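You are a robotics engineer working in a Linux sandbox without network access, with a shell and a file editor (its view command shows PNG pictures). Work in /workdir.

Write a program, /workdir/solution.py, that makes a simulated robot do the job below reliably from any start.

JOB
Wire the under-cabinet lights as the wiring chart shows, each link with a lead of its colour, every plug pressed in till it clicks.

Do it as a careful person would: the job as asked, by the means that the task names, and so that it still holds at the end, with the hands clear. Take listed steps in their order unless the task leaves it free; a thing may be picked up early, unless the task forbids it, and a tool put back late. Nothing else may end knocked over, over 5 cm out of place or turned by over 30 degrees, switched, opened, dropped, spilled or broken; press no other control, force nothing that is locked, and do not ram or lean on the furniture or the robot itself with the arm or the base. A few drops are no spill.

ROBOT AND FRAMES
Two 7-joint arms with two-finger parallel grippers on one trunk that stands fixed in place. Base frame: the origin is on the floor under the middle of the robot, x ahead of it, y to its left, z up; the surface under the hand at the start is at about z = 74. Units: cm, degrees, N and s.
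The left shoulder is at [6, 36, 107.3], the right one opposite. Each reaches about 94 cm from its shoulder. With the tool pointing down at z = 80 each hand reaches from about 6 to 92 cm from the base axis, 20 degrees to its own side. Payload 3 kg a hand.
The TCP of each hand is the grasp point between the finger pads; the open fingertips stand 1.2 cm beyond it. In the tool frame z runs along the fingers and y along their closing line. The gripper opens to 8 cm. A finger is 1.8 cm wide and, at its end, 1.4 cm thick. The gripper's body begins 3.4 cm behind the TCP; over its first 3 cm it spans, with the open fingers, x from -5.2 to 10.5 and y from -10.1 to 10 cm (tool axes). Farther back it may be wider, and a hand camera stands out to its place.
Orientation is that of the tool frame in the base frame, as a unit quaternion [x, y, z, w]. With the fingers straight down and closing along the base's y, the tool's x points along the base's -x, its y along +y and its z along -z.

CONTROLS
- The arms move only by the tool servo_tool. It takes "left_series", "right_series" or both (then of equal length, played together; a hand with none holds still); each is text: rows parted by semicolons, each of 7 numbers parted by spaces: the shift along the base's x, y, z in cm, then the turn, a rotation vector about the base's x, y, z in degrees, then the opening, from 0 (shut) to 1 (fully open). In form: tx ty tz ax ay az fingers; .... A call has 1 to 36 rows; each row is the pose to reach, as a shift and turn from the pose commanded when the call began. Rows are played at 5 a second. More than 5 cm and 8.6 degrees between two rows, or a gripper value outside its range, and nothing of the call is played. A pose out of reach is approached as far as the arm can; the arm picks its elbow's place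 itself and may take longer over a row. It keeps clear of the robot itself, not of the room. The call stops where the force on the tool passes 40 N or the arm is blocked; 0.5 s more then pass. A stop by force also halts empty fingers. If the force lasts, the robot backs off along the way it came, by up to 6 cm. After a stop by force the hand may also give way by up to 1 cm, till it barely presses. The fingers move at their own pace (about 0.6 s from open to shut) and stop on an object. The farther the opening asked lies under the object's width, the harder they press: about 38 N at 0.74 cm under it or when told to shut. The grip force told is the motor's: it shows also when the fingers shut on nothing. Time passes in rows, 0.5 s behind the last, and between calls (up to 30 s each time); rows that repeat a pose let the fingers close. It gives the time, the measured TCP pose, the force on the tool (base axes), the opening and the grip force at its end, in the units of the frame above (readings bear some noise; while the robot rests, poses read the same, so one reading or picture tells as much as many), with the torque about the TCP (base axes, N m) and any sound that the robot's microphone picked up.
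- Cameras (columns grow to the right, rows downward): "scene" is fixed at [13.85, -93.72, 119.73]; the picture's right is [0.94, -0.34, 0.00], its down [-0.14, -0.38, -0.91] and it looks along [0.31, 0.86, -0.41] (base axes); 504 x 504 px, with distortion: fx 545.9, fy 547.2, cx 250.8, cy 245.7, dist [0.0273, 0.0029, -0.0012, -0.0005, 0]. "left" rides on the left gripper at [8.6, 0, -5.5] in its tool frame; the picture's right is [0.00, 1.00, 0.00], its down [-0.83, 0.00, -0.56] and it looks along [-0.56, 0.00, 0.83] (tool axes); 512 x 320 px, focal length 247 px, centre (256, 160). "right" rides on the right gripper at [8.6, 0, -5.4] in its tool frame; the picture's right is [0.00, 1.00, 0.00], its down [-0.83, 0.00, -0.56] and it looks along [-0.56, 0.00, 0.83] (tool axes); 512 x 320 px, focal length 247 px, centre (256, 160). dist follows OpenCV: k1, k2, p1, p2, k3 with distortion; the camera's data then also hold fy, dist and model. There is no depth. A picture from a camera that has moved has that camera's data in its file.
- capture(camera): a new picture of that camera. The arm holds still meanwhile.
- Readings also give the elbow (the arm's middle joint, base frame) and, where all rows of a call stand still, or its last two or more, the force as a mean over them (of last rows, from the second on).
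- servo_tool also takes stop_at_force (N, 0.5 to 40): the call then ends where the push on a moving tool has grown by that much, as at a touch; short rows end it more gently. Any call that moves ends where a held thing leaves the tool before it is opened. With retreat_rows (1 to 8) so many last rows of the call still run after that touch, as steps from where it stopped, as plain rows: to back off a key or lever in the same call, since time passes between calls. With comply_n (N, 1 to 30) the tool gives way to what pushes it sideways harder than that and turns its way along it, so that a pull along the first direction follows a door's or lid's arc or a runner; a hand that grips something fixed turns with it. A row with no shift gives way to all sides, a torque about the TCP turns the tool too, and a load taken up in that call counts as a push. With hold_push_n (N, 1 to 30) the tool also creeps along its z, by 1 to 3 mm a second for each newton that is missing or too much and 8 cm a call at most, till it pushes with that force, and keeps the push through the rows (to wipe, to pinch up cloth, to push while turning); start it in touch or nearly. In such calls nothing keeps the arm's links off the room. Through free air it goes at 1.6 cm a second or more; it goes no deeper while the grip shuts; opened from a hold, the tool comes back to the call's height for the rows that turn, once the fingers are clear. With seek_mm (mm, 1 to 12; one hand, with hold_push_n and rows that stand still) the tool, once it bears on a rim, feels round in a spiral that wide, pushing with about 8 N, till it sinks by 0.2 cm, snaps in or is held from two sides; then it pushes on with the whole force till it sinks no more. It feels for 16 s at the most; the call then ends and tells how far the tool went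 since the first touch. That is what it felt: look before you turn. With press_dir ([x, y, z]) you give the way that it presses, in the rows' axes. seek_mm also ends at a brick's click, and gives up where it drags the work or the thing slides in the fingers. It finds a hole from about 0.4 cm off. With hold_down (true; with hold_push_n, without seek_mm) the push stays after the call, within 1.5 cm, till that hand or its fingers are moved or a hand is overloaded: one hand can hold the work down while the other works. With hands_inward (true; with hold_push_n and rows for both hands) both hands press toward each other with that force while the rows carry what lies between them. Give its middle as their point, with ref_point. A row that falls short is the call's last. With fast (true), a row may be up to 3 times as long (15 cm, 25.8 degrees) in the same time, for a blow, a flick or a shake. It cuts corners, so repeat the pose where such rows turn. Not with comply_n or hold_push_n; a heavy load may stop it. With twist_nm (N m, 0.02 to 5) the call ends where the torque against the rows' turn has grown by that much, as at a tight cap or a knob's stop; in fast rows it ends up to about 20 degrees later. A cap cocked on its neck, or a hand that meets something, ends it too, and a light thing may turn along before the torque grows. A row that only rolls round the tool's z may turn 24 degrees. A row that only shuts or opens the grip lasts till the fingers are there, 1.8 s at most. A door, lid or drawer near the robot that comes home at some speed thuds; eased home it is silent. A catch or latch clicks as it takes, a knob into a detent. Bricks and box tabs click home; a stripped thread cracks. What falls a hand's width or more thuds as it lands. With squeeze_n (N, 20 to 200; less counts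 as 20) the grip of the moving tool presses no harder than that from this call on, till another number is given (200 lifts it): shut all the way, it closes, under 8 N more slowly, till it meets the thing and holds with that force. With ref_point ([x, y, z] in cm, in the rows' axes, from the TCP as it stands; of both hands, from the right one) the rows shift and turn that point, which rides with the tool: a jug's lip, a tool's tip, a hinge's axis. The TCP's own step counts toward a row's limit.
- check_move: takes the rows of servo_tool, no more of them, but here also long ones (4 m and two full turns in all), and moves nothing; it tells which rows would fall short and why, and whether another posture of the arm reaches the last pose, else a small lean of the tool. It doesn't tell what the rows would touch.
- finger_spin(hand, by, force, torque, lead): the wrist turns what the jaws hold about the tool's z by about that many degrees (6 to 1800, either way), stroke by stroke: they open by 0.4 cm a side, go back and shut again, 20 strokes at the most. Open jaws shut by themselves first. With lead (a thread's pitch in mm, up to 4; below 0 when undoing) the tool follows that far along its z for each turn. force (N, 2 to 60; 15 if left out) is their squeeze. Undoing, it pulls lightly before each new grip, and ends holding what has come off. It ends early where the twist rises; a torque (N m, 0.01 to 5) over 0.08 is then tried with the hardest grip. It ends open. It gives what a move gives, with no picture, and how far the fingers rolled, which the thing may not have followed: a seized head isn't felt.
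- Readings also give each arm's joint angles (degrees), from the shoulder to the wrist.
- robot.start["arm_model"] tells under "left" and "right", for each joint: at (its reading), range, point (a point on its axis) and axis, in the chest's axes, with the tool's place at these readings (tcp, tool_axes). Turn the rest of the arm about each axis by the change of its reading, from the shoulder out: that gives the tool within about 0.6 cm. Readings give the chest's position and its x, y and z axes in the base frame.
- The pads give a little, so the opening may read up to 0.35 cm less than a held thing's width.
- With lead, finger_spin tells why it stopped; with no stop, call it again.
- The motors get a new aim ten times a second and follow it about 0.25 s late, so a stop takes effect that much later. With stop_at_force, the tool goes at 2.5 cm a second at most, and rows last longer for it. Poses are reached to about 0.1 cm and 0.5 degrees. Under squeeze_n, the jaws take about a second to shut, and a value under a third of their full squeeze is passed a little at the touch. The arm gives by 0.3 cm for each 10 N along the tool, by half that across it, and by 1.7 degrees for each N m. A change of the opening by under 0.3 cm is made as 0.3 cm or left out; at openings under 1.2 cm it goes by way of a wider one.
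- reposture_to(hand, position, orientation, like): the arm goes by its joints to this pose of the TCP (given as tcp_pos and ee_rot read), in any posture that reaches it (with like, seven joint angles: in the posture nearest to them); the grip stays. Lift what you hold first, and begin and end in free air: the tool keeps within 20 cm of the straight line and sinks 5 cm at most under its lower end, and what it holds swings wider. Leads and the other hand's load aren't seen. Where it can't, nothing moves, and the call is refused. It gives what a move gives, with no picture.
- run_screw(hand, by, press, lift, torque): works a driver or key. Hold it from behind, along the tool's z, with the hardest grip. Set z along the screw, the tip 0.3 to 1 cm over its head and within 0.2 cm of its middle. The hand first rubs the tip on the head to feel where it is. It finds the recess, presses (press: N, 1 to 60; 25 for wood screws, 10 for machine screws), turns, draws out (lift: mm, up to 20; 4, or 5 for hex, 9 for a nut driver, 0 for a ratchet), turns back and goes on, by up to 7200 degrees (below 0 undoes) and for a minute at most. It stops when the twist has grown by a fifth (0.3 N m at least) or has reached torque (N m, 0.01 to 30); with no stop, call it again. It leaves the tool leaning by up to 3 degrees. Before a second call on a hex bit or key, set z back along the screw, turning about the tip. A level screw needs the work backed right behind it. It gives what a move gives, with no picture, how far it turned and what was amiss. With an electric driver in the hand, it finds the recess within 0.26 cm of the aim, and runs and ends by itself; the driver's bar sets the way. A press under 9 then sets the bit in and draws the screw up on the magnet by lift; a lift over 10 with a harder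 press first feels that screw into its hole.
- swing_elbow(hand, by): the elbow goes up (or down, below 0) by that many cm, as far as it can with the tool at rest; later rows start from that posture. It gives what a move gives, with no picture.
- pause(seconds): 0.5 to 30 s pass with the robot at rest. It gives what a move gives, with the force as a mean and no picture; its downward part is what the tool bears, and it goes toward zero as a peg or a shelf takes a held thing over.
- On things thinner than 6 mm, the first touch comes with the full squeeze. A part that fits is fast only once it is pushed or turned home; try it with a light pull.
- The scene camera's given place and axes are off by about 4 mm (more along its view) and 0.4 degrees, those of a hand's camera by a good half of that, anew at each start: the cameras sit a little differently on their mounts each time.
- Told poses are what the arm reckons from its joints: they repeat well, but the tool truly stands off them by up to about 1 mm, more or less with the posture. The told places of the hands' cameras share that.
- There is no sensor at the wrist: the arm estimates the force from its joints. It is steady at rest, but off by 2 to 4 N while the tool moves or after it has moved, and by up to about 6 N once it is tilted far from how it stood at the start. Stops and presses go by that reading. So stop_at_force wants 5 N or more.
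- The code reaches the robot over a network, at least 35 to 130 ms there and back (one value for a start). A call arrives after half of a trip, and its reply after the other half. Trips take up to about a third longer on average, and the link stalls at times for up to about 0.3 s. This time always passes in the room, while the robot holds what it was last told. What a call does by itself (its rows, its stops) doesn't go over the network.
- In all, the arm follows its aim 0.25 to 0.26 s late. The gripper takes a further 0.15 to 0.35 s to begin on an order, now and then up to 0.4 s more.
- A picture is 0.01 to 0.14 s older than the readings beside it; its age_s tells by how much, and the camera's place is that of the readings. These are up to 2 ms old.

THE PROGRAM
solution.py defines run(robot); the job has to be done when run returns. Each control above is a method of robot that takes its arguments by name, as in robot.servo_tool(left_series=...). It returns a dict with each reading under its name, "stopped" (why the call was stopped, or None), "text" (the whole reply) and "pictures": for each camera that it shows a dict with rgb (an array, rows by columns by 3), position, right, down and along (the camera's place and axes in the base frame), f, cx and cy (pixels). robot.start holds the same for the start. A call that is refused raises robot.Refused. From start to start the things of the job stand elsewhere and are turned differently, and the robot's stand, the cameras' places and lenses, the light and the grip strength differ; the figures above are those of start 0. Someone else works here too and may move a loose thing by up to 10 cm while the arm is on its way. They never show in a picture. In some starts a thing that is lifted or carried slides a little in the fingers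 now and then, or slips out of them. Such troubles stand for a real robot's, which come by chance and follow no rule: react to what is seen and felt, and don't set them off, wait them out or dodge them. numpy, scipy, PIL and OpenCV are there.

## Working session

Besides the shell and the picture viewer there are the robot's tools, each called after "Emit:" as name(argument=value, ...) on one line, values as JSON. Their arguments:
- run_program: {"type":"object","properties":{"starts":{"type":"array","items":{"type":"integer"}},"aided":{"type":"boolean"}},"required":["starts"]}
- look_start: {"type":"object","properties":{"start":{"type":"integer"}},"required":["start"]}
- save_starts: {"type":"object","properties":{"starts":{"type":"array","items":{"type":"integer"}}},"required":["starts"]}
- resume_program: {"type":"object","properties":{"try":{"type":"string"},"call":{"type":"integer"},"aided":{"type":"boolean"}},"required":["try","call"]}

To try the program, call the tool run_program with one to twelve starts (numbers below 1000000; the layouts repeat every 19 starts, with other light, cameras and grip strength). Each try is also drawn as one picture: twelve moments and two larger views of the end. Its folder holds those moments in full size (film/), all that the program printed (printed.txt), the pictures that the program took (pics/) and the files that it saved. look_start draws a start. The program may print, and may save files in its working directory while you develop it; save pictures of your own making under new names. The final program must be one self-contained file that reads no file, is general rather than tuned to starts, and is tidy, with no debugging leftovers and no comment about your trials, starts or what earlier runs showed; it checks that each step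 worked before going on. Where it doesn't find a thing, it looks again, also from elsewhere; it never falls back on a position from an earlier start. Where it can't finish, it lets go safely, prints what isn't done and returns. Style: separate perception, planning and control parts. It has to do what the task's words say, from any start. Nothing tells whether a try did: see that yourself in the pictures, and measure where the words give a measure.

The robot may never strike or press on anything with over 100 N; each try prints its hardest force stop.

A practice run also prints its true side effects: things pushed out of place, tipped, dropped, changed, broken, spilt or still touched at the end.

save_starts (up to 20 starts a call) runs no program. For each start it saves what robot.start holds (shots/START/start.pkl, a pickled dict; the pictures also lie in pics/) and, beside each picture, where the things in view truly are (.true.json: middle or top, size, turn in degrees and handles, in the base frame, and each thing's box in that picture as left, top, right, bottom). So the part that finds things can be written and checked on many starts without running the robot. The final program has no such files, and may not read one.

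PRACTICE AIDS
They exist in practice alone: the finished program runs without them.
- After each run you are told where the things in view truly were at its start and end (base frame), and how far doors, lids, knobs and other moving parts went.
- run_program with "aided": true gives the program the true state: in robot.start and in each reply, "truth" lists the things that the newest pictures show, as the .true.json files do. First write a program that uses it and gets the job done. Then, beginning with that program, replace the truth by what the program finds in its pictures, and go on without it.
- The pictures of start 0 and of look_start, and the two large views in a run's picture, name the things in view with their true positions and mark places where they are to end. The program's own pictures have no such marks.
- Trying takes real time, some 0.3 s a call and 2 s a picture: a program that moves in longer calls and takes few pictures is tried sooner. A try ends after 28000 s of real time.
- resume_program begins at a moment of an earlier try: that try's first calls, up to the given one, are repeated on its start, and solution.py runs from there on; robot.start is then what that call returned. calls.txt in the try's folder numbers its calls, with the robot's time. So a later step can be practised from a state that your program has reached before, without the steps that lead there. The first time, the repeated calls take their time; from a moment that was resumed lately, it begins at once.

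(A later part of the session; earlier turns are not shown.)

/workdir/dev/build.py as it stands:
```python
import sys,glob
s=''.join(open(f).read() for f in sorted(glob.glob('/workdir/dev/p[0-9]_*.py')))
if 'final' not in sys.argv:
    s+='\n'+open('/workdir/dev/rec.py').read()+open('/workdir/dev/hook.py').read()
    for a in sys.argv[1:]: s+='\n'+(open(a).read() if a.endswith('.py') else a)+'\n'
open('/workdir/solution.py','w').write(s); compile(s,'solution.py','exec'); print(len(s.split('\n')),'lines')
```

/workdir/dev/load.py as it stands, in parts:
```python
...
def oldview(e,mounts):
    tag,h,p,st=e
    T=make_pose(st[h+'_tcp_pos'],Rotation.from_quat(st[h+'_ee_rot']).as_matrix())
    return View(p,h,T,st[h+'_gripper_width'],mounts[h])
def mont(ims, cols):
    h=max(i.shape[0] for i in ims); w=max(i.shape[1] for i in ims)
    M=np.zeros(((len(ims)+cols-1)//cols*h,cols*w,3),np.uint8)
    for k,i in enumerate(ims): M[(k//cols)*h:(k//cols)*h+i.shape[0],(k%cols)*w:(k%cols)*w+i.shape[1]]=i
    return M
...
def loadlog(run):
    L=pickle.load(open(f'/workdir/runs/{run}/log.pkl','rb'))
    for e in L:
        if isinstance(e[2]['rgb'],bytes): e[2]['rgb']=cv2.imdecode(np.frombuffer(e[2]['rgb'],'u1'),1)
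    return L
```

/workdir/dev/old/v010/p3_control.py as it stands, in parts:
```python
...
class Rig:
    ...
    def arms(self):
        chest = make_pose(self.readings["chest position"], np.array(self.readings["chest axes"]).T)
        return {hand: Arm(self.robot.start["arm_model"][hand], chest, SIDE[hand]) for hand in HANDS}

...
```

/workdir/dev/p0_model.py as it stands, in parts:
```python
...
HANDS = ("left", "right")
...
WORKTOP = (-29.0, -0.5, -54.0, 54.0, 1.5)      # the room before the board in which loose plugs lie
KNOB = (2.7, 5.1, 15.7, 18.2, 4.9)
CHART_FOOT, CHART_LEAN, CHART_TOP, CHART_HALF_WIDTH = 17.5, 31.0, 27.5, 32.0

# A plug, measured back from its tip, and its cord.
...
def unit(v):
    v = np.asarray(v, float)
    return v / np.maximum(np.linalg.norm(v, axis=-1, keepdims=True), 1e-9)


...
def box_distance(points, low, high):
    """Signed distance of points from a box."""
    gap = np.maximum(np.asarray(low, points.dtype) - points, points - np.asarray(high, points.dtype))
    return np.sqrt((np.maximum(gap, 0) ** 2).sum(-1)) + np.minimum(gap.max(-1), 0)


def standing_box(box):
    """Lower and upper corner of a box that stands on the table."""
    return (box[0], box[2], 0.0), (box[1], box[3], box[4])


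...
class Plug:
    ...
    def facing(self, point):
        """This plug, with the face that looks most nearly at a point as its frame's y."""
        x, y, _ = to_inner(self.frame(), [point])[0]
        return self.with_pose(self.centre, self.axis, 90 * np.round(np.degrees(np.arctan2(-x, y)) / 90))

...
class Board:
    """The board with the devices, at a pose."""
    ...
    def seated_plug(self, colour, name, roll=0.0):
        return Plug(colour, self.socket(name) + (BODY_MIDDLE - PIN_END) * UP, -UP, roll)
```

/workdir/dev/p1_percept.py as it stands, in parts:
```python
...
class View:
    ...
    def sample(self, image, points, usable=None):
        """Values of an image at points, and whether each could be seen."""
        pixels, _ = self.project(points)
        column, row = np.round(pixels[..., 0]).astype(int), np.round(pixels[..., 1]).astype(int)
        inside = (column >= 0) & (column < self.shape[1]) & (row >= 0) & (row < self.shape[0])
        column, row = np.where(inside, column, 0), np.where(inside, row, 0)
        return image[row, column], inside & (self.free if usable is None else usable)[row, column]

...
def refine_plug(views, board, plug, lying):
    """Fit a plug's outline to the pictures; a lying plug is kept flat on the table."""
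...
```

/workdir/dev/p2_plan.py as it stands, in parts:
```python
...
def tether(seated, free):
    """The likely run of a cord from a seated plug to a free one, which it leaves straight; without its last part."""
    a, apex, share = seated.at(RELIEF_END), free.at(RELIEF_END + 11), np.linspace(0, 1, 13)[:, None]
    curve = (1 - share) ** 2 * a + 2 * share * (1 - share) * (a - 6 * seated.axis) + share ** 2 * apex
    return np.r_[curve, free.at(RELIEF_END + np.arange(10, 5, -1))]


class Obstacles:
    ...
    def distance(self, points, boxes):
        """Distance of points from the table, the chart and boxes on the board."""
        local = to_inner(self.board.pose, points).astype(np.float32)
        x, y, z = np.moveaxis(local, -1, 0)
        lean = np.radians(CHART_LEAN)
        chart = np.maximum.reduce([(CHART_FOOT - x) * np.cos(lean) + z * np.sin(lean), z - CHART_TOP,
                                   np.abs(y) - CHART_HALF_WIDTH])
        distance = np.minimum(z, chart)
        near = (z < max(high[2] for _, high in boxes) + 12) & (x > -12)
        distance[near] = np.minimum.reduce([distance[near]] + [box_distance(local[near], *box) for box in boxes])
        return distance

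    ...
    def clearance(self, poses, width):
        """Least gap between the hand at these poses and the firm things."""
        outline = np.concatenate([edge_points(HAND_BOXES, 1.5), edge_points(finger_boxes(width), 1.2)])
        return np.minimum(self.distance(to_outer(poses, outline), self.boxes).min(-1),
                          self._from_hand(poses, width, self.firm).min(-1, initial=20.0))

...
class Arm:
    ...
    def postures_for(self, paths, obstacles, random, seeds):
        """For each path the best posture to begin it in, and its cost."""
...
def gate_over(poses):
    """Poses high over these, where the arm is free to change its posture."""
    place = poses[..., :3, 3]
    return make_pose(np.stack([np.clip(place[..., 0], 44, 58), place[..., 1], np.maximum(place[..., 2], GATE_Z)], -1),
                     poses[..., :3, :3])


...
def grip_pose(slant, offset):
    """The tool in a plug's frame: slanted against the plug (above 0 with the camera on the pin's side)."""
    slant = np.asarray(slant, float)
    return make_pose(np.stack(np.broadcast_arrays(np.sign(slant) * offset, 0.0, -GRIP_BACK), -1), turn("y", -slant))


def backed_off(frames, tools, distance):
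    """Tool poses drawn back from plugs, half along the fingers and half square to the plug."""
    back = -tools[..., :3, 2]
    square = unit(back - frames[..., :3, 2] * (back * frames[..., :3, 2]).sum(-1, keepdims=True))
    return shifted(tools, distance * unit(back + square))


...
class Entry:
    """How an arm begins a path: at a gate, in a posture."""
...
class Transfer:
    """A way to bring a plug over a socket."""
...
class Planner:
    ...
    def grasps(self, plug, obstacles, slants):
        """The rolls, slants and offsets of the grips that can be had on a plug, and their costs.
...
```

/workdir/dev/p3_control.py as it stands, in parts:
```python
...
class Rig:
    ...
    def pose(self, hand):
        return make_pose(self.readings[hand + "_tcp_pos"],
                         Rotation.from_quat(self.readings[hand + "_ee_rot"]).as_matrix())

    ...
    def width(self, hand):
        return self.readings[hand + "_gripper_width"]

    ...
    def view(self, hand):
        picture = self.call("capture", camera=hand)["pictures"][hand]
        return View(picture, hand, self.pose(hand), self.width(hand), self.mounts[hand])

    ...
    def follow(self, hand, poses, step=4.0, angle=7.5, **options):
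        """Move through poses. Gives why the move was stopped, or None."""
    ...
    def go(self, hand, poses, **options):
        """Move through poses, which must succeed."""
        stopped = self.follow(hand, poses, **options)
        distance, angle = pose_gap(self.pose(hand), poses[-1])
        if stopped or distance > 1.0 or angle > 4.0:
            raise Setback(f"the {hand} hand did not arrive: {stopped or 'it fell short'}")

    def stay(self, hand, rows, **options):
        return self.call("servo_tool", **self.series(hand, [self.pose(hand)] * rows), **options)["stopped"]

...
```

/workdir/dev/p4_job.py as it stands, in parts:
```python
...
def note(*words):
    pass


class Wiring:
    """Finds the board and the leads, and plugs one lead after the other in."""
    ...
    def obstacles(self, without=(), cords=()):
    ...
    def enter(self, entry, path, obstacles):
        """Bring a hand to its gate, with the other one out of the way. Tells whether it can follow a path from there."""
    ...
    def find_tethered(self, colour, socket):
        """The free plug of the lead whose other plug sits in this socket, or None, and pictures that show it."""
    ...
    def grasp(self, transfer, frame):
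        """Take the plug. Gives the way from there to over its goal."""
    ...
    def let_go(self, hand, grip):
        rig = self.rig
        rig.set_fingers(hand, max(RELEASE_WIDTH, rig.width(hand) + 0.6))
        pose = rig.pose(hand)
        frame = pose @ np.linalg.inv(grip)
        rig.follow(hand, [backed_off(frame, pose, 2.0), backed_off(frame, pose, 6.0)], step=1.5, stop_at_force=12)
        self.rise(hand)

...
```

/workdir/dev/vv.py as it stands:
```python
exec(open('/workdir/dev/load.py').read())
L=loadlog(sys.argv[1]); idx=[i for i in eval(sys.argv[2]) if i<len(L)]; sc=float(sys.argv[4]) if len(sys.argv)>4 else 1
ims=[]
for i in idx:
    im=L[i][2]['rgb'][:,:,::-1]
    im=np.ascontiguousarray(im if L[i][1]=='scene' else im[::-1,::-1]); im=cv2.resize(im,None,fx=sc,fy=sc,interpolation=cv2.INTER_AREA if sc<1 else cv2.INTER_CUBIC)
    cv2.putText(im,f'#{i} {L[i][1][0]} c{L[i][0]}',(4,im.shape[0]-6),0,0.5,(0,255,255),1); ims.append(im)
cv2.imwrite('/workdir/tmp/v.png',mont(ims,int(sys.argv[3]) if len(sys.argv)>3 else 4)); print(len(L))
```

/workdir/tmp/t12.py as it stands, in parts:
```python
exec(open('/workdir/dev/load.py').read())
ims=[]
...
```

```bash
cd /workdir && cat tmp/t12.py; cat > tmp/t24.py <<'E'
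exec(open('/workdir/dev/load.py').read())
ims=[]
for r in ('011_start36','011_start30','011_start31','011_start32','011_start33','011_start34','011_start35','011_start37'):
    L=loadlog(r); M={h:np.zeros(6) for h in HANDS}
    xs,ys=np.arange(75,20,-.2),np.arange(78,-78,-.2)
    G=np.stack(np.meshgrid(xs,ys,[74.],indexing='ij'),-1)[:,:,0]
    im=np.zeros(G.shape,np.uint8)
    for i in (0,5,10,4,9):
        if L[i][1]=='scene': continue
        v=oldview(L[i],M); c,seen=v.sample(v.rgb,G); im[seen]=c[seen][:,::-1]
    for y in range(-70,71,10): cv2.putText(im,str(y),(int((78-y)/.2)-8,270),0,.4,(0,255,255),1)
    for x in range(30,71,10): cv2.putText(im,str(x),(0,int((75-x)/.2)+4),0,.4,(0,255,255),1)
    cv2.putText(im,r,(30,12),0,.5,(0,255,255),1); ims.append(im)
cv2.imwrite('tmp/v1.png',mont(ims,2))
E
python tmp/t24.py; python dev/vv.py 013_start36 "[0,1]" 2 1.4
```

```text
exec(open('/workdir/dev/load.py').read())
ims=[]
for run in sys.argv[1:]:
    L=loadlog(run); tr=open(f'runs/{run}/trace.txt').read()
    b=Board(*map(float,re.search(r'board \[(.*?)\]',tr)[1].split())); mounts={h:np.zeros(6) for h in HANDS}
    n=int(re.findall(r'#(\d+)',tr[:tr.index('board [')])[-1])
    V=[oldview(e,mounts) for e in L[:n+1] if e[1]!='scene']
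    xs,ys=np.meshgrid(np.arange(6,-42,-0.2),np.arange(65,-65,-0.2),indexing='ij'); G=to_outer(b.pose,np.c_[xs.ravel(),ys.ravel(),0*xs.ravel()+.3]).reshape(xs.shape+(3,))
    im=np.zeros(xs.shape+(3,),np.uint8); best=np.full(xs.shape,1e9)
    for v in V:
        c,s=v.sample(v.rgb,G); d=np.linalg.norm((G-v.camera()[0])[...,:2],axis=-1)+1e9*~s; m=d<best; im[m]=c[m]; best[m]=d[m]
    im=np.ascontiguousarray(im[:,:,::-1])
    for x in (-20,-30): cv2.line(im,(0,int((6-x)*5)),(25,int((6-x)*5)),(0,255,0),1)
    cv2.putText(im,run+str(b.place[:2].round()),(30,232),0,0.5,(0,255,255),1); ims.append(im)
cv2.imwrite('tmp/v.png',mont(ims,2))
2Traceback (most recent call last):
  File "/workdir/tmp/t24.py", line 9, in <module>
    if L[i][1]=='scene': continue
       ~^^^
IndexError: list index out of range
```

View /workdir/tmp/v1.png

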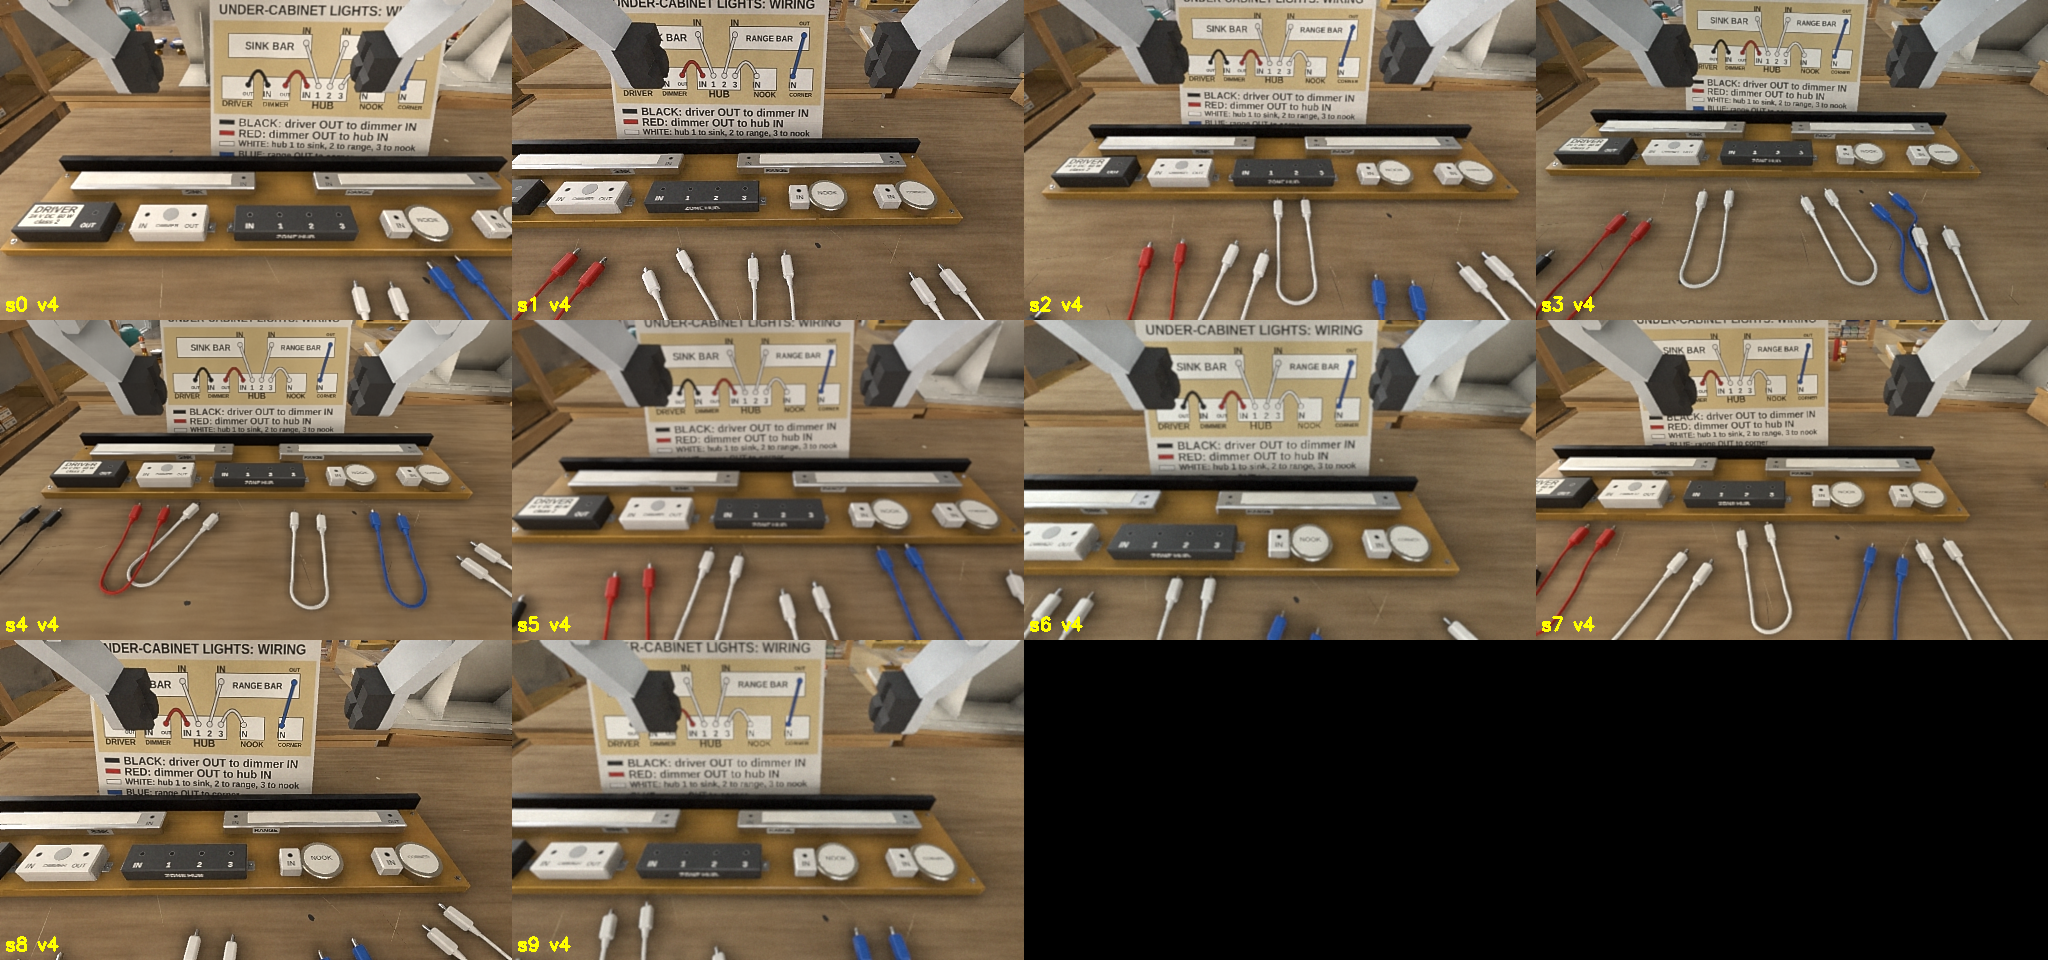

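```bash
cd /workdir && sed -i "s/if L\[i\]\[1\]=='scene': continue/if i>=len(L) or L[i][1]=='scene': continue/" tmp/t24.py && python tmp/t24.py
```

```text
(no output)
```

View /workdir/tmp/v1.png

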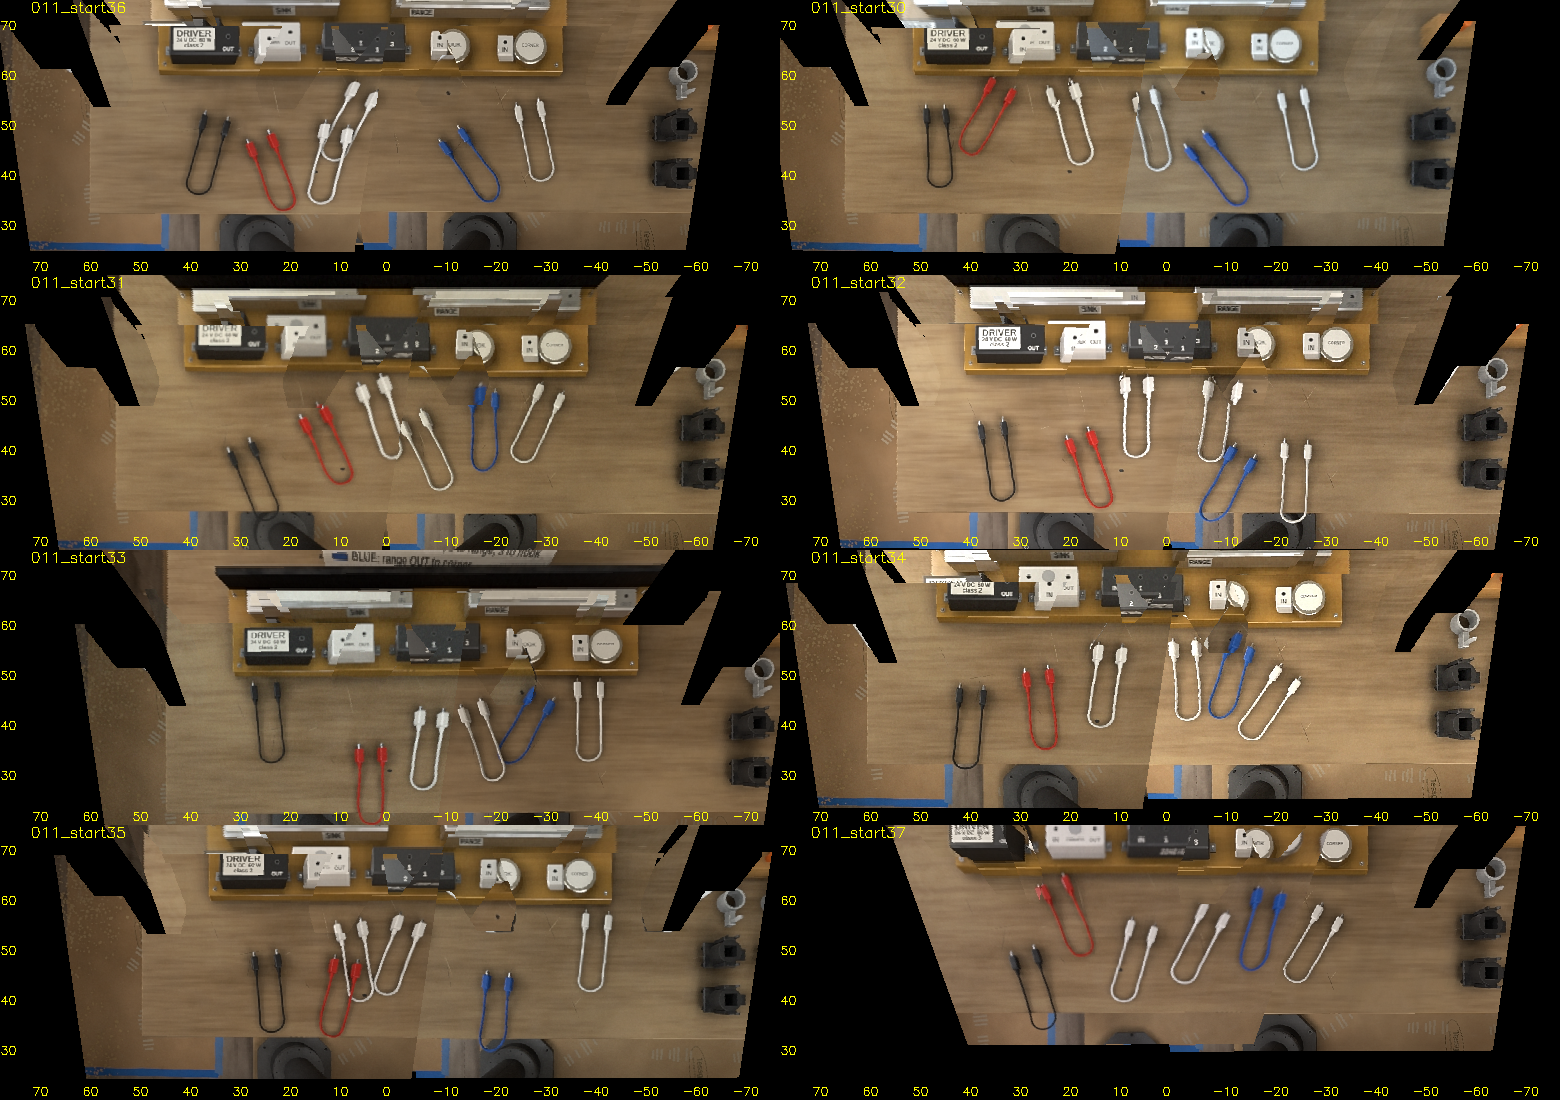

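View /workdir/tmp/v.png

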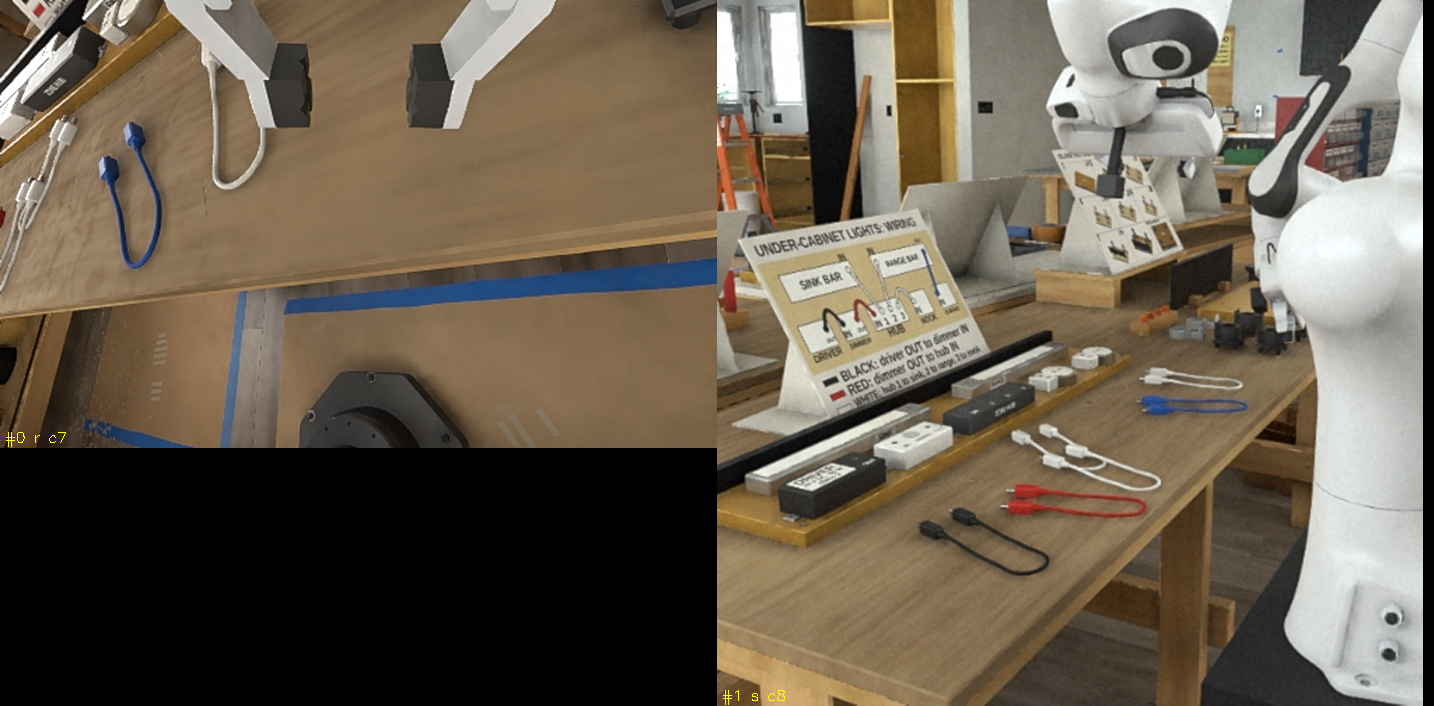

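```bash
cd /workdir && python - <<'E'
import re
p='dev/p0_model.py'; s=open(p).read()
s=s.replace('''KNOB = (2.7, 5.1, 15.7, 18.2, 4.9)
''','''KNOB = (2.7, 5.1, 15.7, 18.2, 4.9)
NEIGHBOUR = (-28.0, 30.0, -120.0, -54.0, 9.0)   # the next workplace on the bench, with its parts
''')
open(p,'w').write(s)
p='dev/p2_plan.py'; s=open(p).read()
s=s.replace('''        distance = np.minimum(z, chart)
''','''        distance = np.minimum.reduce([z, chart, box_distance(local, *standing_box(NEIGHBOUR))])
''')
s=s.replace('"""Distance of points from the table, the chart and boxes on the board."""','"""Distance of points from the table, the chart, the next workplace and boxes on the board."""')
open(p,'w').write(s)
E
cat > dev/resume.py <<'E'
def restore(robot,run,seated=()):
    s=_pk.load(open('/workdir/shots/0/start.pkl','rb'))
    for k in s:
        if k not in robot.start and k!='truth': robot.start[k]=s[k]
    w=Wiring(robot); line=[l for l in open(f'/workdir/runs/{run}/trace.txt') if l.startswith('board [')][-1]
    w.board=Board(*map(float,re.search(r'board \[(.*?)\]',line)[1].split()))
    for h in HANDS: w.rig.mounts[h][:]=eval(re.search(h+r"': array\((\[.*?\])",line)[1])
    for col,sock,roll in seated: w.seated[sock]=w.board.seated_plug(col,sock,roll)
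    for h in HANDS:
        if abs(w.rig.pose(h)[1,3])>58: w.parked.add(h)
    return w
E
cat > tmp/e1.py <<'E'
def _run(robot):
    w=restore(robot,'011_start36',[('white','hub 2',0)]); rig=w.rig; pl=w.planner
    free,views=w.find_tethered('white','hub 2')
    A=w.seated['hub 2']; d=free.centre-A.centre
    A=w.seated['hub 2']=w.board.seated_plug('white','hub 2',np.degrees(np.arctan2(d[0],d[1])))
    note('arch',A.frame()[:3,1],unit(d))
    A=w.seated['hub 2']=refine_plug(views,w.board,A,False).facing(free.centre); note('seen',A.centre,A.axis,A.roll)
    A=w.seated['hub 2']=w.board.seated_plug('white','hub 2',np.degrees(np.arctan2(A.frame()[0,1],A.frame()[1,1])))
    ob=w.obstacles([A],[tether(A,free)]); opts=[]
    for roll,slant,offset,cost in zip(*pl.grasps(A,ob,{34:0.1,42:0,50:0.1,-58:.2})):
        if roll%90==0: opts.append((cost,roll,slant,offset))
    for cost,roll,slant,offset in sorted(opts)[:6]:
        frame=A.frame(roll); grip=grip_pose(slant,offset); hover=backed_off(frame,frame@grip,9.)
        way=np.array([A.frame(roll+k)@grip for k in (0,10,20,30)])
        if ob.clearance(way,1.3).min()<.3: continue
        path=np.array([gate_over(hover),hover,*way])
        for hand in HANDS:
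            j,c=pl.arms[hand].postures_for(path[:,None],ob,pl.random,40)
            if c[0]<1e3 and w.enter(Entry(hand,path[0],j[0],0),list(path[1:]),ob): break
        else: continue
        break
    note(hand,roll,slant)
    rig.go(hand,[hover]); w.grasp(Transfer(Entry(hand,0,0,0),A,frame,grip,hover,way,0),frame)
    for T in way[1:]:
        s=rig.follow(hand,[T],angle=2,twist_nm=0.6); rig.stay(hand,3); note(s,rig.readings[hand+'_wrist_torque'],rig.width(hand)); rig.view(hand)
        if s: break
    w.let_go(hand,grip)
    w.find_tethered('white','hub 2')
E
python dev/build.py dev/resume.py tmp/e1.py
```

```text
1636 lines
```

Emit:
resume_program(try="011_start36", call=45, aided=true)

```text
start 36: the program ran to its end; ended at 148 s after 40 calls; force stops 0; side effects: none; picture: runs/014_start36/film.png
truly, at the start (base frame, cm): black link lead middle [41.8, 37.4, 74.3]; black barrel plug middle [50.5, 37.5, 74.6], turned -105.0 degrees; black barrel plug middle [49.4, 33.1, 74.6], turned -105.0 degrees; red link lead middle [38.3, 22.7, 74.3]; red barrel plug middle [45.2, 28.0, 74.6], turned -67.0 degrees; red barrel plug middle [47.0, 23.9, 74.6], turned -67.0 degrees; white link lead middle [40.1, 13.4, 74.3]; white barrel plug middle [48.8, 13.9, 74.6], turned -101.0 degrees; white barrel plug middle [47.9, 9.5, 74.7], turned -101.0 degrees; white link lead middle [48.3, 10.1, 74.3]; white barrel plug middle [56.9, 8.4, 74.6], turned -115.0 degrees; white barrel plug middle [55.0, 4.4, 74.6], turned -115.0 degrees; white link lead middle [44.4, -29.6, 74.3]; white barrel plug middle [52.1, -25.6, 74.6], turned -78.0 degrees; white barrel plug middle [53.1, -30.0, 74.6], turned -77.0 degrees; blue link lead middle [39.7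, -17.9, 74.3]
truly, at the end (base frame, cm): black link lead middle [41.8, 37.4, 74.3]; black barrel plug middle [50.5, 37.5, 74.6], turned -105.0 degrees; black barrel plug middle [49.4, 33.1, 74.6], turned -105.0 degrees; red link lead middle [38.3, 22.7, 74.3]; red barrel plug middle [45.2, 28.0, 74.6], turned -67.0 degrees; red barrel plug middle [47.0, 23.9, 74.6], turned -67.0 degrees; white link lead middle [44.2, 7.7, 75.9]; white barrel plug middle [49.1, 14.3, 74.6], turned -103.0 degrees; white barrel plug middle [50.7, 13.1, 75.0], turned 37.0 degrees; white link lead middle [62.5, -2.9, 84.6]; white barrel plug middle [58.2, -2.2, 75.9], turned 84.0 degrees; white barrel plug middle [63.9, 3.5, 79.9], turned 17.0 degrees; white link lead middle [44.4, -29.6, 74.3]; white barrel plug middle [52.1, -25.6, 74.6], turned -78.0 degrees; white barrel plug middle [53.1, -30.0, 74.6], turned -77.0 degrees; blue link lead middle [39.7, -17.9, 74.3]
```

```bash
cd /workdir && grep -v "capture\|^loose" runs/014_start36/trace.txt | sed -n '6,40p' | cut -c1-420;  python dev/vv.py 014_start36 "range(3,12)" 3 1
```

```text
  9 servo_tool {'right_series': '8 rows'} t=98/10 [59.0, 3.4, 92.98] w 8.0 F [0.2, -2.6, -3.0] q [30, 41, 4, 76, 11, 83, 30] 
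free [([-1.3, -8.2, 1.4], [-0.63, 0.46, -0.63], 52, 0.99), ([-9.4, 7.1, 1.1], [0.76, 0.58, -0.3], 4, 0.81), ([-11.0, 8.3, 0.6], [0.65, 0.76, 0.03], -4, 0.74), ([3.6, -2.4, 6.6], [-0.53, -0.01, 0.85], 33, 0.58), ([-2.8, -6.4, 10.0], [-0.32, 0.29, -0.9], 29, 0.55)]
arch [-0.68 -0.73  0.  ] [-0.59 -0.64 -0.49]
seen [63.83  3.54 79.82] [-0.01 -0.07 -1.  ] 126.74851922831904
  11 servo_tool {'right_series': '4 rows'} t=107/23 [58.09, 3.44, 106.11] w 8.0 F [-0.2, -3.1, -1.9] q [30, 34, 4, 69, 11, 97, 34] 
  12 reposture_to {'hand': 'right', 'position': [32.0, -62.0, 112.0], 'orientation': [0.4, 0.9, 0.0, 0.0], 'like': [-45.0, -25.0, 0.0, 140.0, 0.0, 60.0, 0.0]} t=110/26 [31.95, -62.05, 111.99] w 8.0 F [2.4, 0.3, -0.9] q [-46, -34, 0, 144, 0, 70, 0] 
  13 reposture_to {'hand': 'left', 'position': [57.4, 9.5, 106.0], 'orientation': [0.4, 0.9, -0.1, 0.3], 'like': [-62.1, -44.0, 80.3, 130.8, 82.4, 50.2, -69.8]} t=113/28 [57.39, 9.51, 106.0] w 8.0 F [1.4, -0.8, 1.1] q [-61, -40, 80, 131, 80, 47, -69] 
  14 check_move {'left_series': '5 rows'} every row is in reach
left 180.0 34.0
  15 servo_tool {'left_series': '6 rows'} t=115/30 [57.45, 9.55, 84.75] w 8.0 F [1.0, -1.2, 2.1] q [-85, -50, 115, 129, 115, 41, -94] 
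  16 servo_tool {'left_series': '4 rows'} t=117/31 [61.24, 5.89, 82.01] w 2.92 F [1.3, -0.5, 1.6] q [-91, -58, 120, 118, 115, 41, -89] 
  17 servo_tool {'left_series': '7 rows', 'stop_at_force': 8} t=118/32 [63.32, 4.07, 80.57] w 2.92 F [1.8, 0.1, 0.7] q [-94, -62, 121, 112, 115, 41, -86] 
  18 servo_tool {'left_series': '4 rows'} t=120/34 [63.28, 4.01, 80.58] w 1.24 F [0.5, -1.7, 0.9] q [-94, -62, 121, 112, 116, 41, -86] 
  19 servo_tool {'left_series': '6 rows', 'twist_nm': 0.6} t=122/39 [63.41, 4.09, 80.58] w 1.24 F [4.0, -4.3, 1.2] q [-96, -62, 120, 112, 114, 48, -95] 
  20 servo_tool {'left_series': '3 rows'} t=124/41 [63.41, 4.09, 80.58] w 1.24 F [4.1, -4.2, 1.2] q [-96, -62, 120, 112, 114, 48, -95] 
None [-0.02, -0.44, 0.11] 1.24
  22 servo_tool {'left_series': '6 rows', 'twist_nm': 0.6} t=125/46 [63.52, 4.15, 80.59] w 1.24 F [6.7, -6.9, 1.8] q [-99, -61, 120, 111, 112, 55, -103] 
  23 servo_tool {'left_series': '3 rows'} t=126/48 [63.52, 4.15, 80.59] w 1.24 F [6.5, -6.9, 1.7] q [-99, -61, 120, 111, 111, 55, -103] 
None [0.04, -0.43, 0.16] 1.24
  25 servo_tool {'left_series': '6 rows', 'twist_nm': 0.6} t=128/52 [63.64, 4.23, 80.57] w 1.24 F [6.6, -9.3, 0.8] q [-102, -62, 120, 110, 108, 62, -111] 
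  26 servo_tool {'left_series': '3 rows'} t=130/54 [63.64, 4.23, 80.57] w 1.24 F [6.5, -9.4, 0.8] q [-102, -62, 119, 110, 108, 62, -111] 
None [-0.02, -0.4, -0.01] 1.24
  28 servo_tool {'left_series': '4 rows'} t=132/56 [63.65, 4.24, 80.57] w 2.24 F [1.3, -0.5, 0.9] q [-102, -62, 120, 109, 108, 62, -111] 
  29 servo_tool {'left_series': '5 rows', 'stop_at_force': 12} t=135/58 [61.96, 9.76, 83.35] w 2.24 F [1.5, -1.2, 1.7] q [-100, -57, 115, 118, 104, 65, -115] 
  30 servo_tool {'left_series': '7 rows'} t=137/59 [58.05, 9.79, 105.96] w 2.24 F [1.8, -1.4, 0.6] q [-74, -42, 82, 124, 81, 72, -98] 
  31 reposture_to {'hand': 'left', 'position': [54.5, 7.5, 106.0], 'orientation': [0.4, 0.9, -0.0, 0.0], 'like': [-67.7, -34.7, 87.1, 117.2, 40.5, 66.8, -47.4]} t=139/62 [54.54, 7.56, 106.07] w 2.24 F [1.8, 0.0, 1.1] q [-67, -32, 88, 118, 38, 65, -46] 
  32 check_move {'left_series': '7 rows'} every row is in reach
  33 servo_tool {'left_series': '5 rows'} t=141/63 [54.44, 7.55, 89.28] w 8.0 F [1.5, -0.4, 0.2] q [-85, -39, 113, 124, 53, 48, -55] 
  35 servo_tool {'left_series': '7 rows'} t=143/65 [51.48, 3.42, 88.24] w 8.0 F [1.9, 0.8, 0.1] q [-71, -50, 108, 127, 63, 44, -2] 
  37 servo_tool {'left_series': '7 rows'} t=146/67 [54.47, -0.59, 89.43] w 8.0 F [2.5, -1.0, 1.8] q [-79, -59, 106, 110, 60, 64, 53] 
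  39 servo_tool {'left_series': '8 rows'} t=148/69 [59.01, 3.41, 93.14] w 8.0 F [0.3, -2.1, 1.9] q [-110, -52, 120, 85, 49, 94, 3] 
free [([-1.9, -8.2, 1.9], [-0.41, 0.48, -0.78], 39, 0.98), ([-9.4, 7.0, 1.2], [0.78, 0.58, -0.23], -1, 0.78), ([-11.0, 8.2, 0.7], [0.65, 0.75, 0.09], -5, 0.75), ([-3.1, -6.5, 10.1], [-0.22, 0.35, -0.91], 12, 0.61), ([2.0, -2.6, 10.6], [-0.77, -0.03, 0.64], 6, 0.57)]
11
```

View /workdir/tmp/v.png

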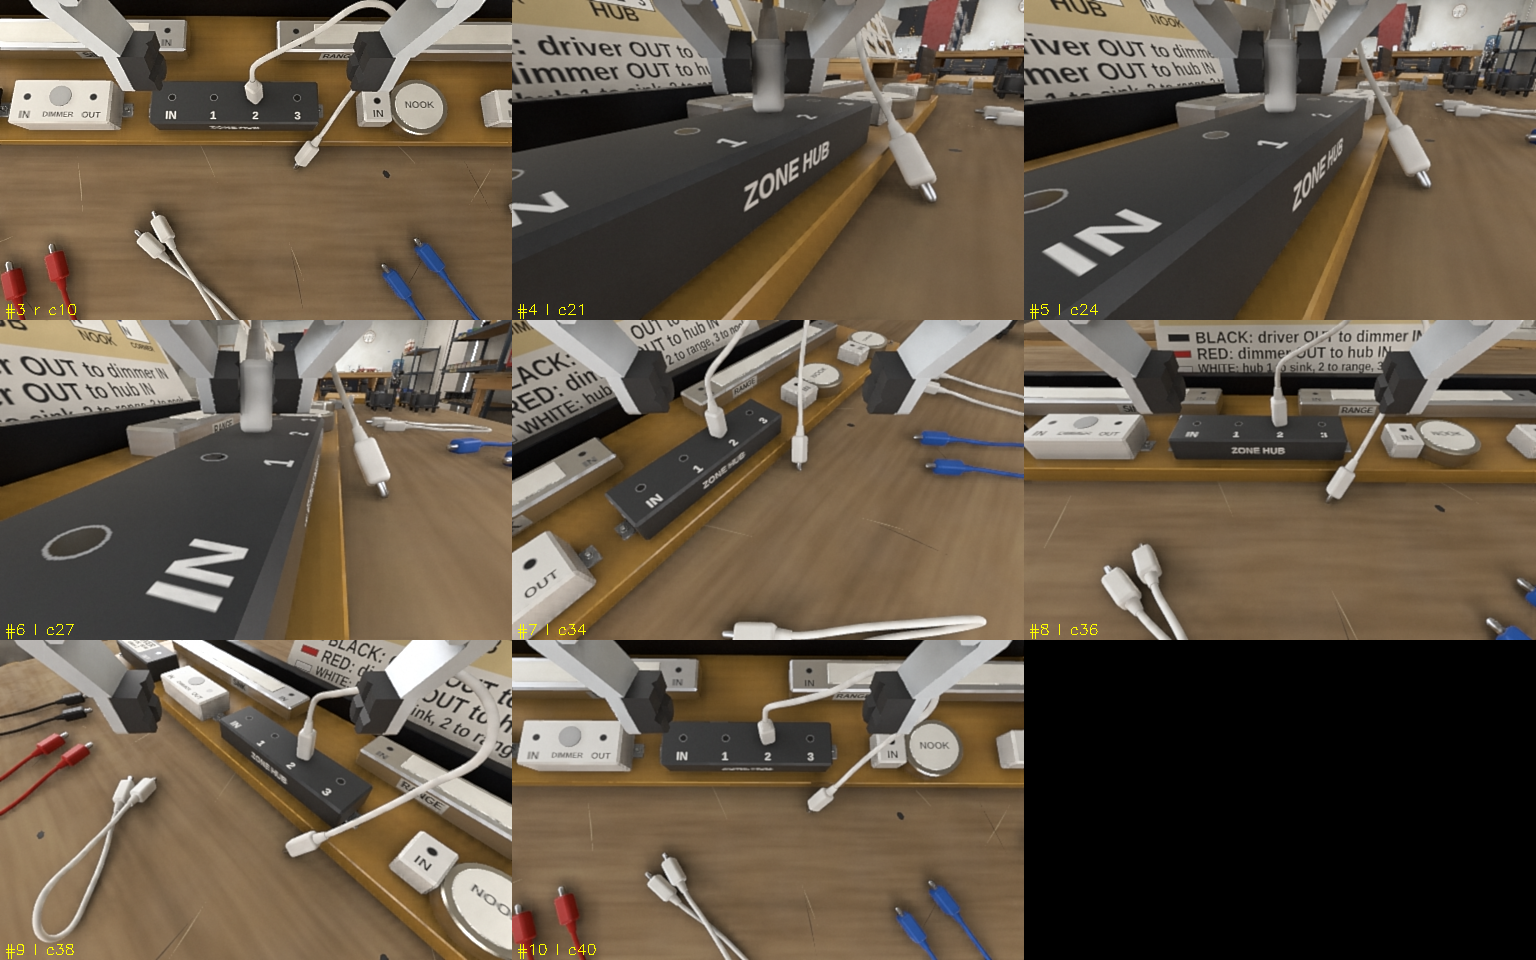

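```bash
cd /workdir && grep -n "61 N\|cannot rise" runs/011_start31/trace.txt | head -3 | cut -c1-200; n=$(grep -n "cannot rise" runs/011_start31/trace.txt | head -1 | cut -d: -f1); sed -n "$((n-16)),$((n+8))p" runs/011_start31/trace.txt | grep -v "^loose" | cut -c1-330; echo; grep -n "passed its limit" runs/011_start3[0-7]/trace.txt | sed 's/(the readings.*//' | cut -c1-260 | head -20
```

```text
2437:  2115 servo_tool {'right_series': '5 rows', 'hold_push_n': 25, 'press_dir': [0, 0, -1]} t=3880/4278 [54.92, 27.36, 80.21] w 1.25 F [-0.4, -0.5, 3.9] q [79, 70, -39, 87, -12, -20, 53] STOP stoppe
2448:SETBACK the right hand cannot rise
2452:SETBACK the right hand cannot rise
rock 15.0 False
  2113 servo_tool {'right_series': '12 rows', 'hold_push_n': 25, 'press_dir': [0, 0, -1]} t=3877/4271 [55.15, 27.54, 80.28] w 1.25 F [5.5, 5.9, 23.6] q [69, 62, -25, 86, -22, -10, 49] 
rock -5.0 False
  2114 servo_tool {'right_series': '5 rows', 'hold_push_n': 25, 'press_dir': [0, 0, -1]} t=3878/4274 [55.04, 27.48, 80.23] w 1.25 F [9.5, 7.6, 24.3] q [76, 67, -34, 87, -16, -16, 52] 
rock -10.0 False
  2115 servo_tool {'right_series': '5 rows', 'hold_push_n': 25, 'press_dir': [0, 0, -1]} t=3880/4278 [54.92, 27.36, 80.21] w 1.25 F [-0.4, -0.5, 3.9] q [79, 70, -39, 87, -12, -20, 53] STOP stopped in row 4 (right hand): the force on the tool passed its limit at 61 N (the readings are from after the stop); the commanded pose is n
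rock -15.0 False
  2116 servo_tool {'right_series': '10 rows', 'hold_push_n': 30, 'press_dir': [0, 0, -1]} t=3882/4285 [55.19, 27.66, 80.27] w 1.25 F [-15.3, -17.4, 30.5] q [61, 59, -14, 84, -25, 0, 43] 
rock 0.0 False
  2117 servo_tool {'right_series': '6 rows'} t=3883/4286 [55.25, 27.72, 80.32] w 1.25 F [-1.6, -1.3, 3.5] q [60, 59, -13, 83, -25, 0, 42] STOP stopped in row 3 (right hand): the force on the tool passed its limit at 40 N (the readings are from after the stop); the commanded pose is now the measured one
  2118 servo_tool {'right_series': '36 rows'} t=3891/4302 [41.38, 30.82, 95.97] w 1.25 F [-0.5, 0.4, 2.1] q [71, 33, -10, 98, -68, 24, -48] 
  2119 servo_tool {'right_series': '14 rows'} t=3894/4309 [38.33, 31.62, 81.35] w 1.25 F [0.7, -0.8, 2.8] q [75, 49, -10, 91, -84, 28, -59] 
  2120 servo_tool {'right_series': '8 rows', 'stop_at_force': 8} t=3896/4314 [38.23, 31.6, 77.53] w 1.25 F [0.0, 0.2, 2.4] q [75, 54, -10, 88, -85, 28, -56] 
  2121 servo_tool {'right_series': '4 rows'} t=3898/4315 [38.23, 31.6, 77.54] w 2.26 F [0.1, 0.2, 2.5] q [75, 54, -10, 88, -85, 28, -56] 
  2122 servo_tool {'right_series': '5 rows', 'stop_at_force': 12} t=3901/4317 [35.9, 30.63, 82.99] w 2.26 F [0.5, 0.8, 2.9] q [78, 45, -11, 96, -83, 29, -58] 
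  2123 servo_tool {'right_series': '8 rows'} t=3902/4318 [35.91, 30.67, 86.45] w 2.26 F [0.9, 0.0, 1.9] q [77, 40, -10, 98, -80, 30, -62] 
SETBACK the right hand cannot rise
  2124 capture scene #647
===== ('black', 'driver OUT', 'dimmer IN') 1
  2125 servo_tool {'right_series': '7 rows'} t=3903/4319 [35.9, 30.68, 86.55] w 2.26 F [0.2, 0.7, 1.6] q [77, 40, -10, 98, -80, 30, -62] 
SETBACK the right hand cannot rise
  2126 capture scene #648
===== ('black', 'driver OUT', 'dimmer IN') 2
  2127 servo_tool {'right_series': '7 rows'} t=3904/4321 [35.9, 30.68, 86.54] w 2.26 F [0.2, 0.6, 1.5] q [77, 40, -10, 98, -80, 30, -62] 
SETBACK the right hand cannot rise

runs/011_start31/trace.txt:1425:  1238 servo_tool {'left_series': '4 rows'} t=2273/2532 [60.46, 33.13, 80.16] w 1.17 F [0.5, 0.4, 0.5] q [4, 28, -1, 122, 3, 36, -93] STOP stopped in row 1 (left hand): the force on the tool passed its limit at 40 N 
runs/011_start31/trace.txt:2437:  2115 servo_tool {'right_series': '5 rows', 'hold_push_n': 25, 'press_dir': [0, 0, -1]} t=3880/4278 [54.92, 27.36, 80.21] w 1.25 F [-0.4, -0.5, 3.9] q [79, 70, -39, 87, -12, -20, 53] STOP stopped in row 4 (right hand): the forc
runs/011_start31/trace.txt:2441:  2117 servo_tool {'right_series': '6 rows'} t=3883/4286 [55.25, 27.72, 80.32] w 1.25 F [-1.6, -1.3, 3.5] q [60, 59, -13, 83, -25, 0, 42] STOP stopped in row 3 (right hand): the force on the tool passed its limit at 40 N 
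runs/011_start34/trace.txt:1813:  1562 servo_tool {'right_series': '5 rows', 'hold_push_n': 25, 'press_dir': [0, 0, -1]} t=3061/3372 [61.34, 18.33, 79.57] w 1.22 F [-4.4, -2.7, 7.4] q [36, 54, 8, 88, -21, 11, 16] STOP stopped in row 5 (right hand): the force o
```

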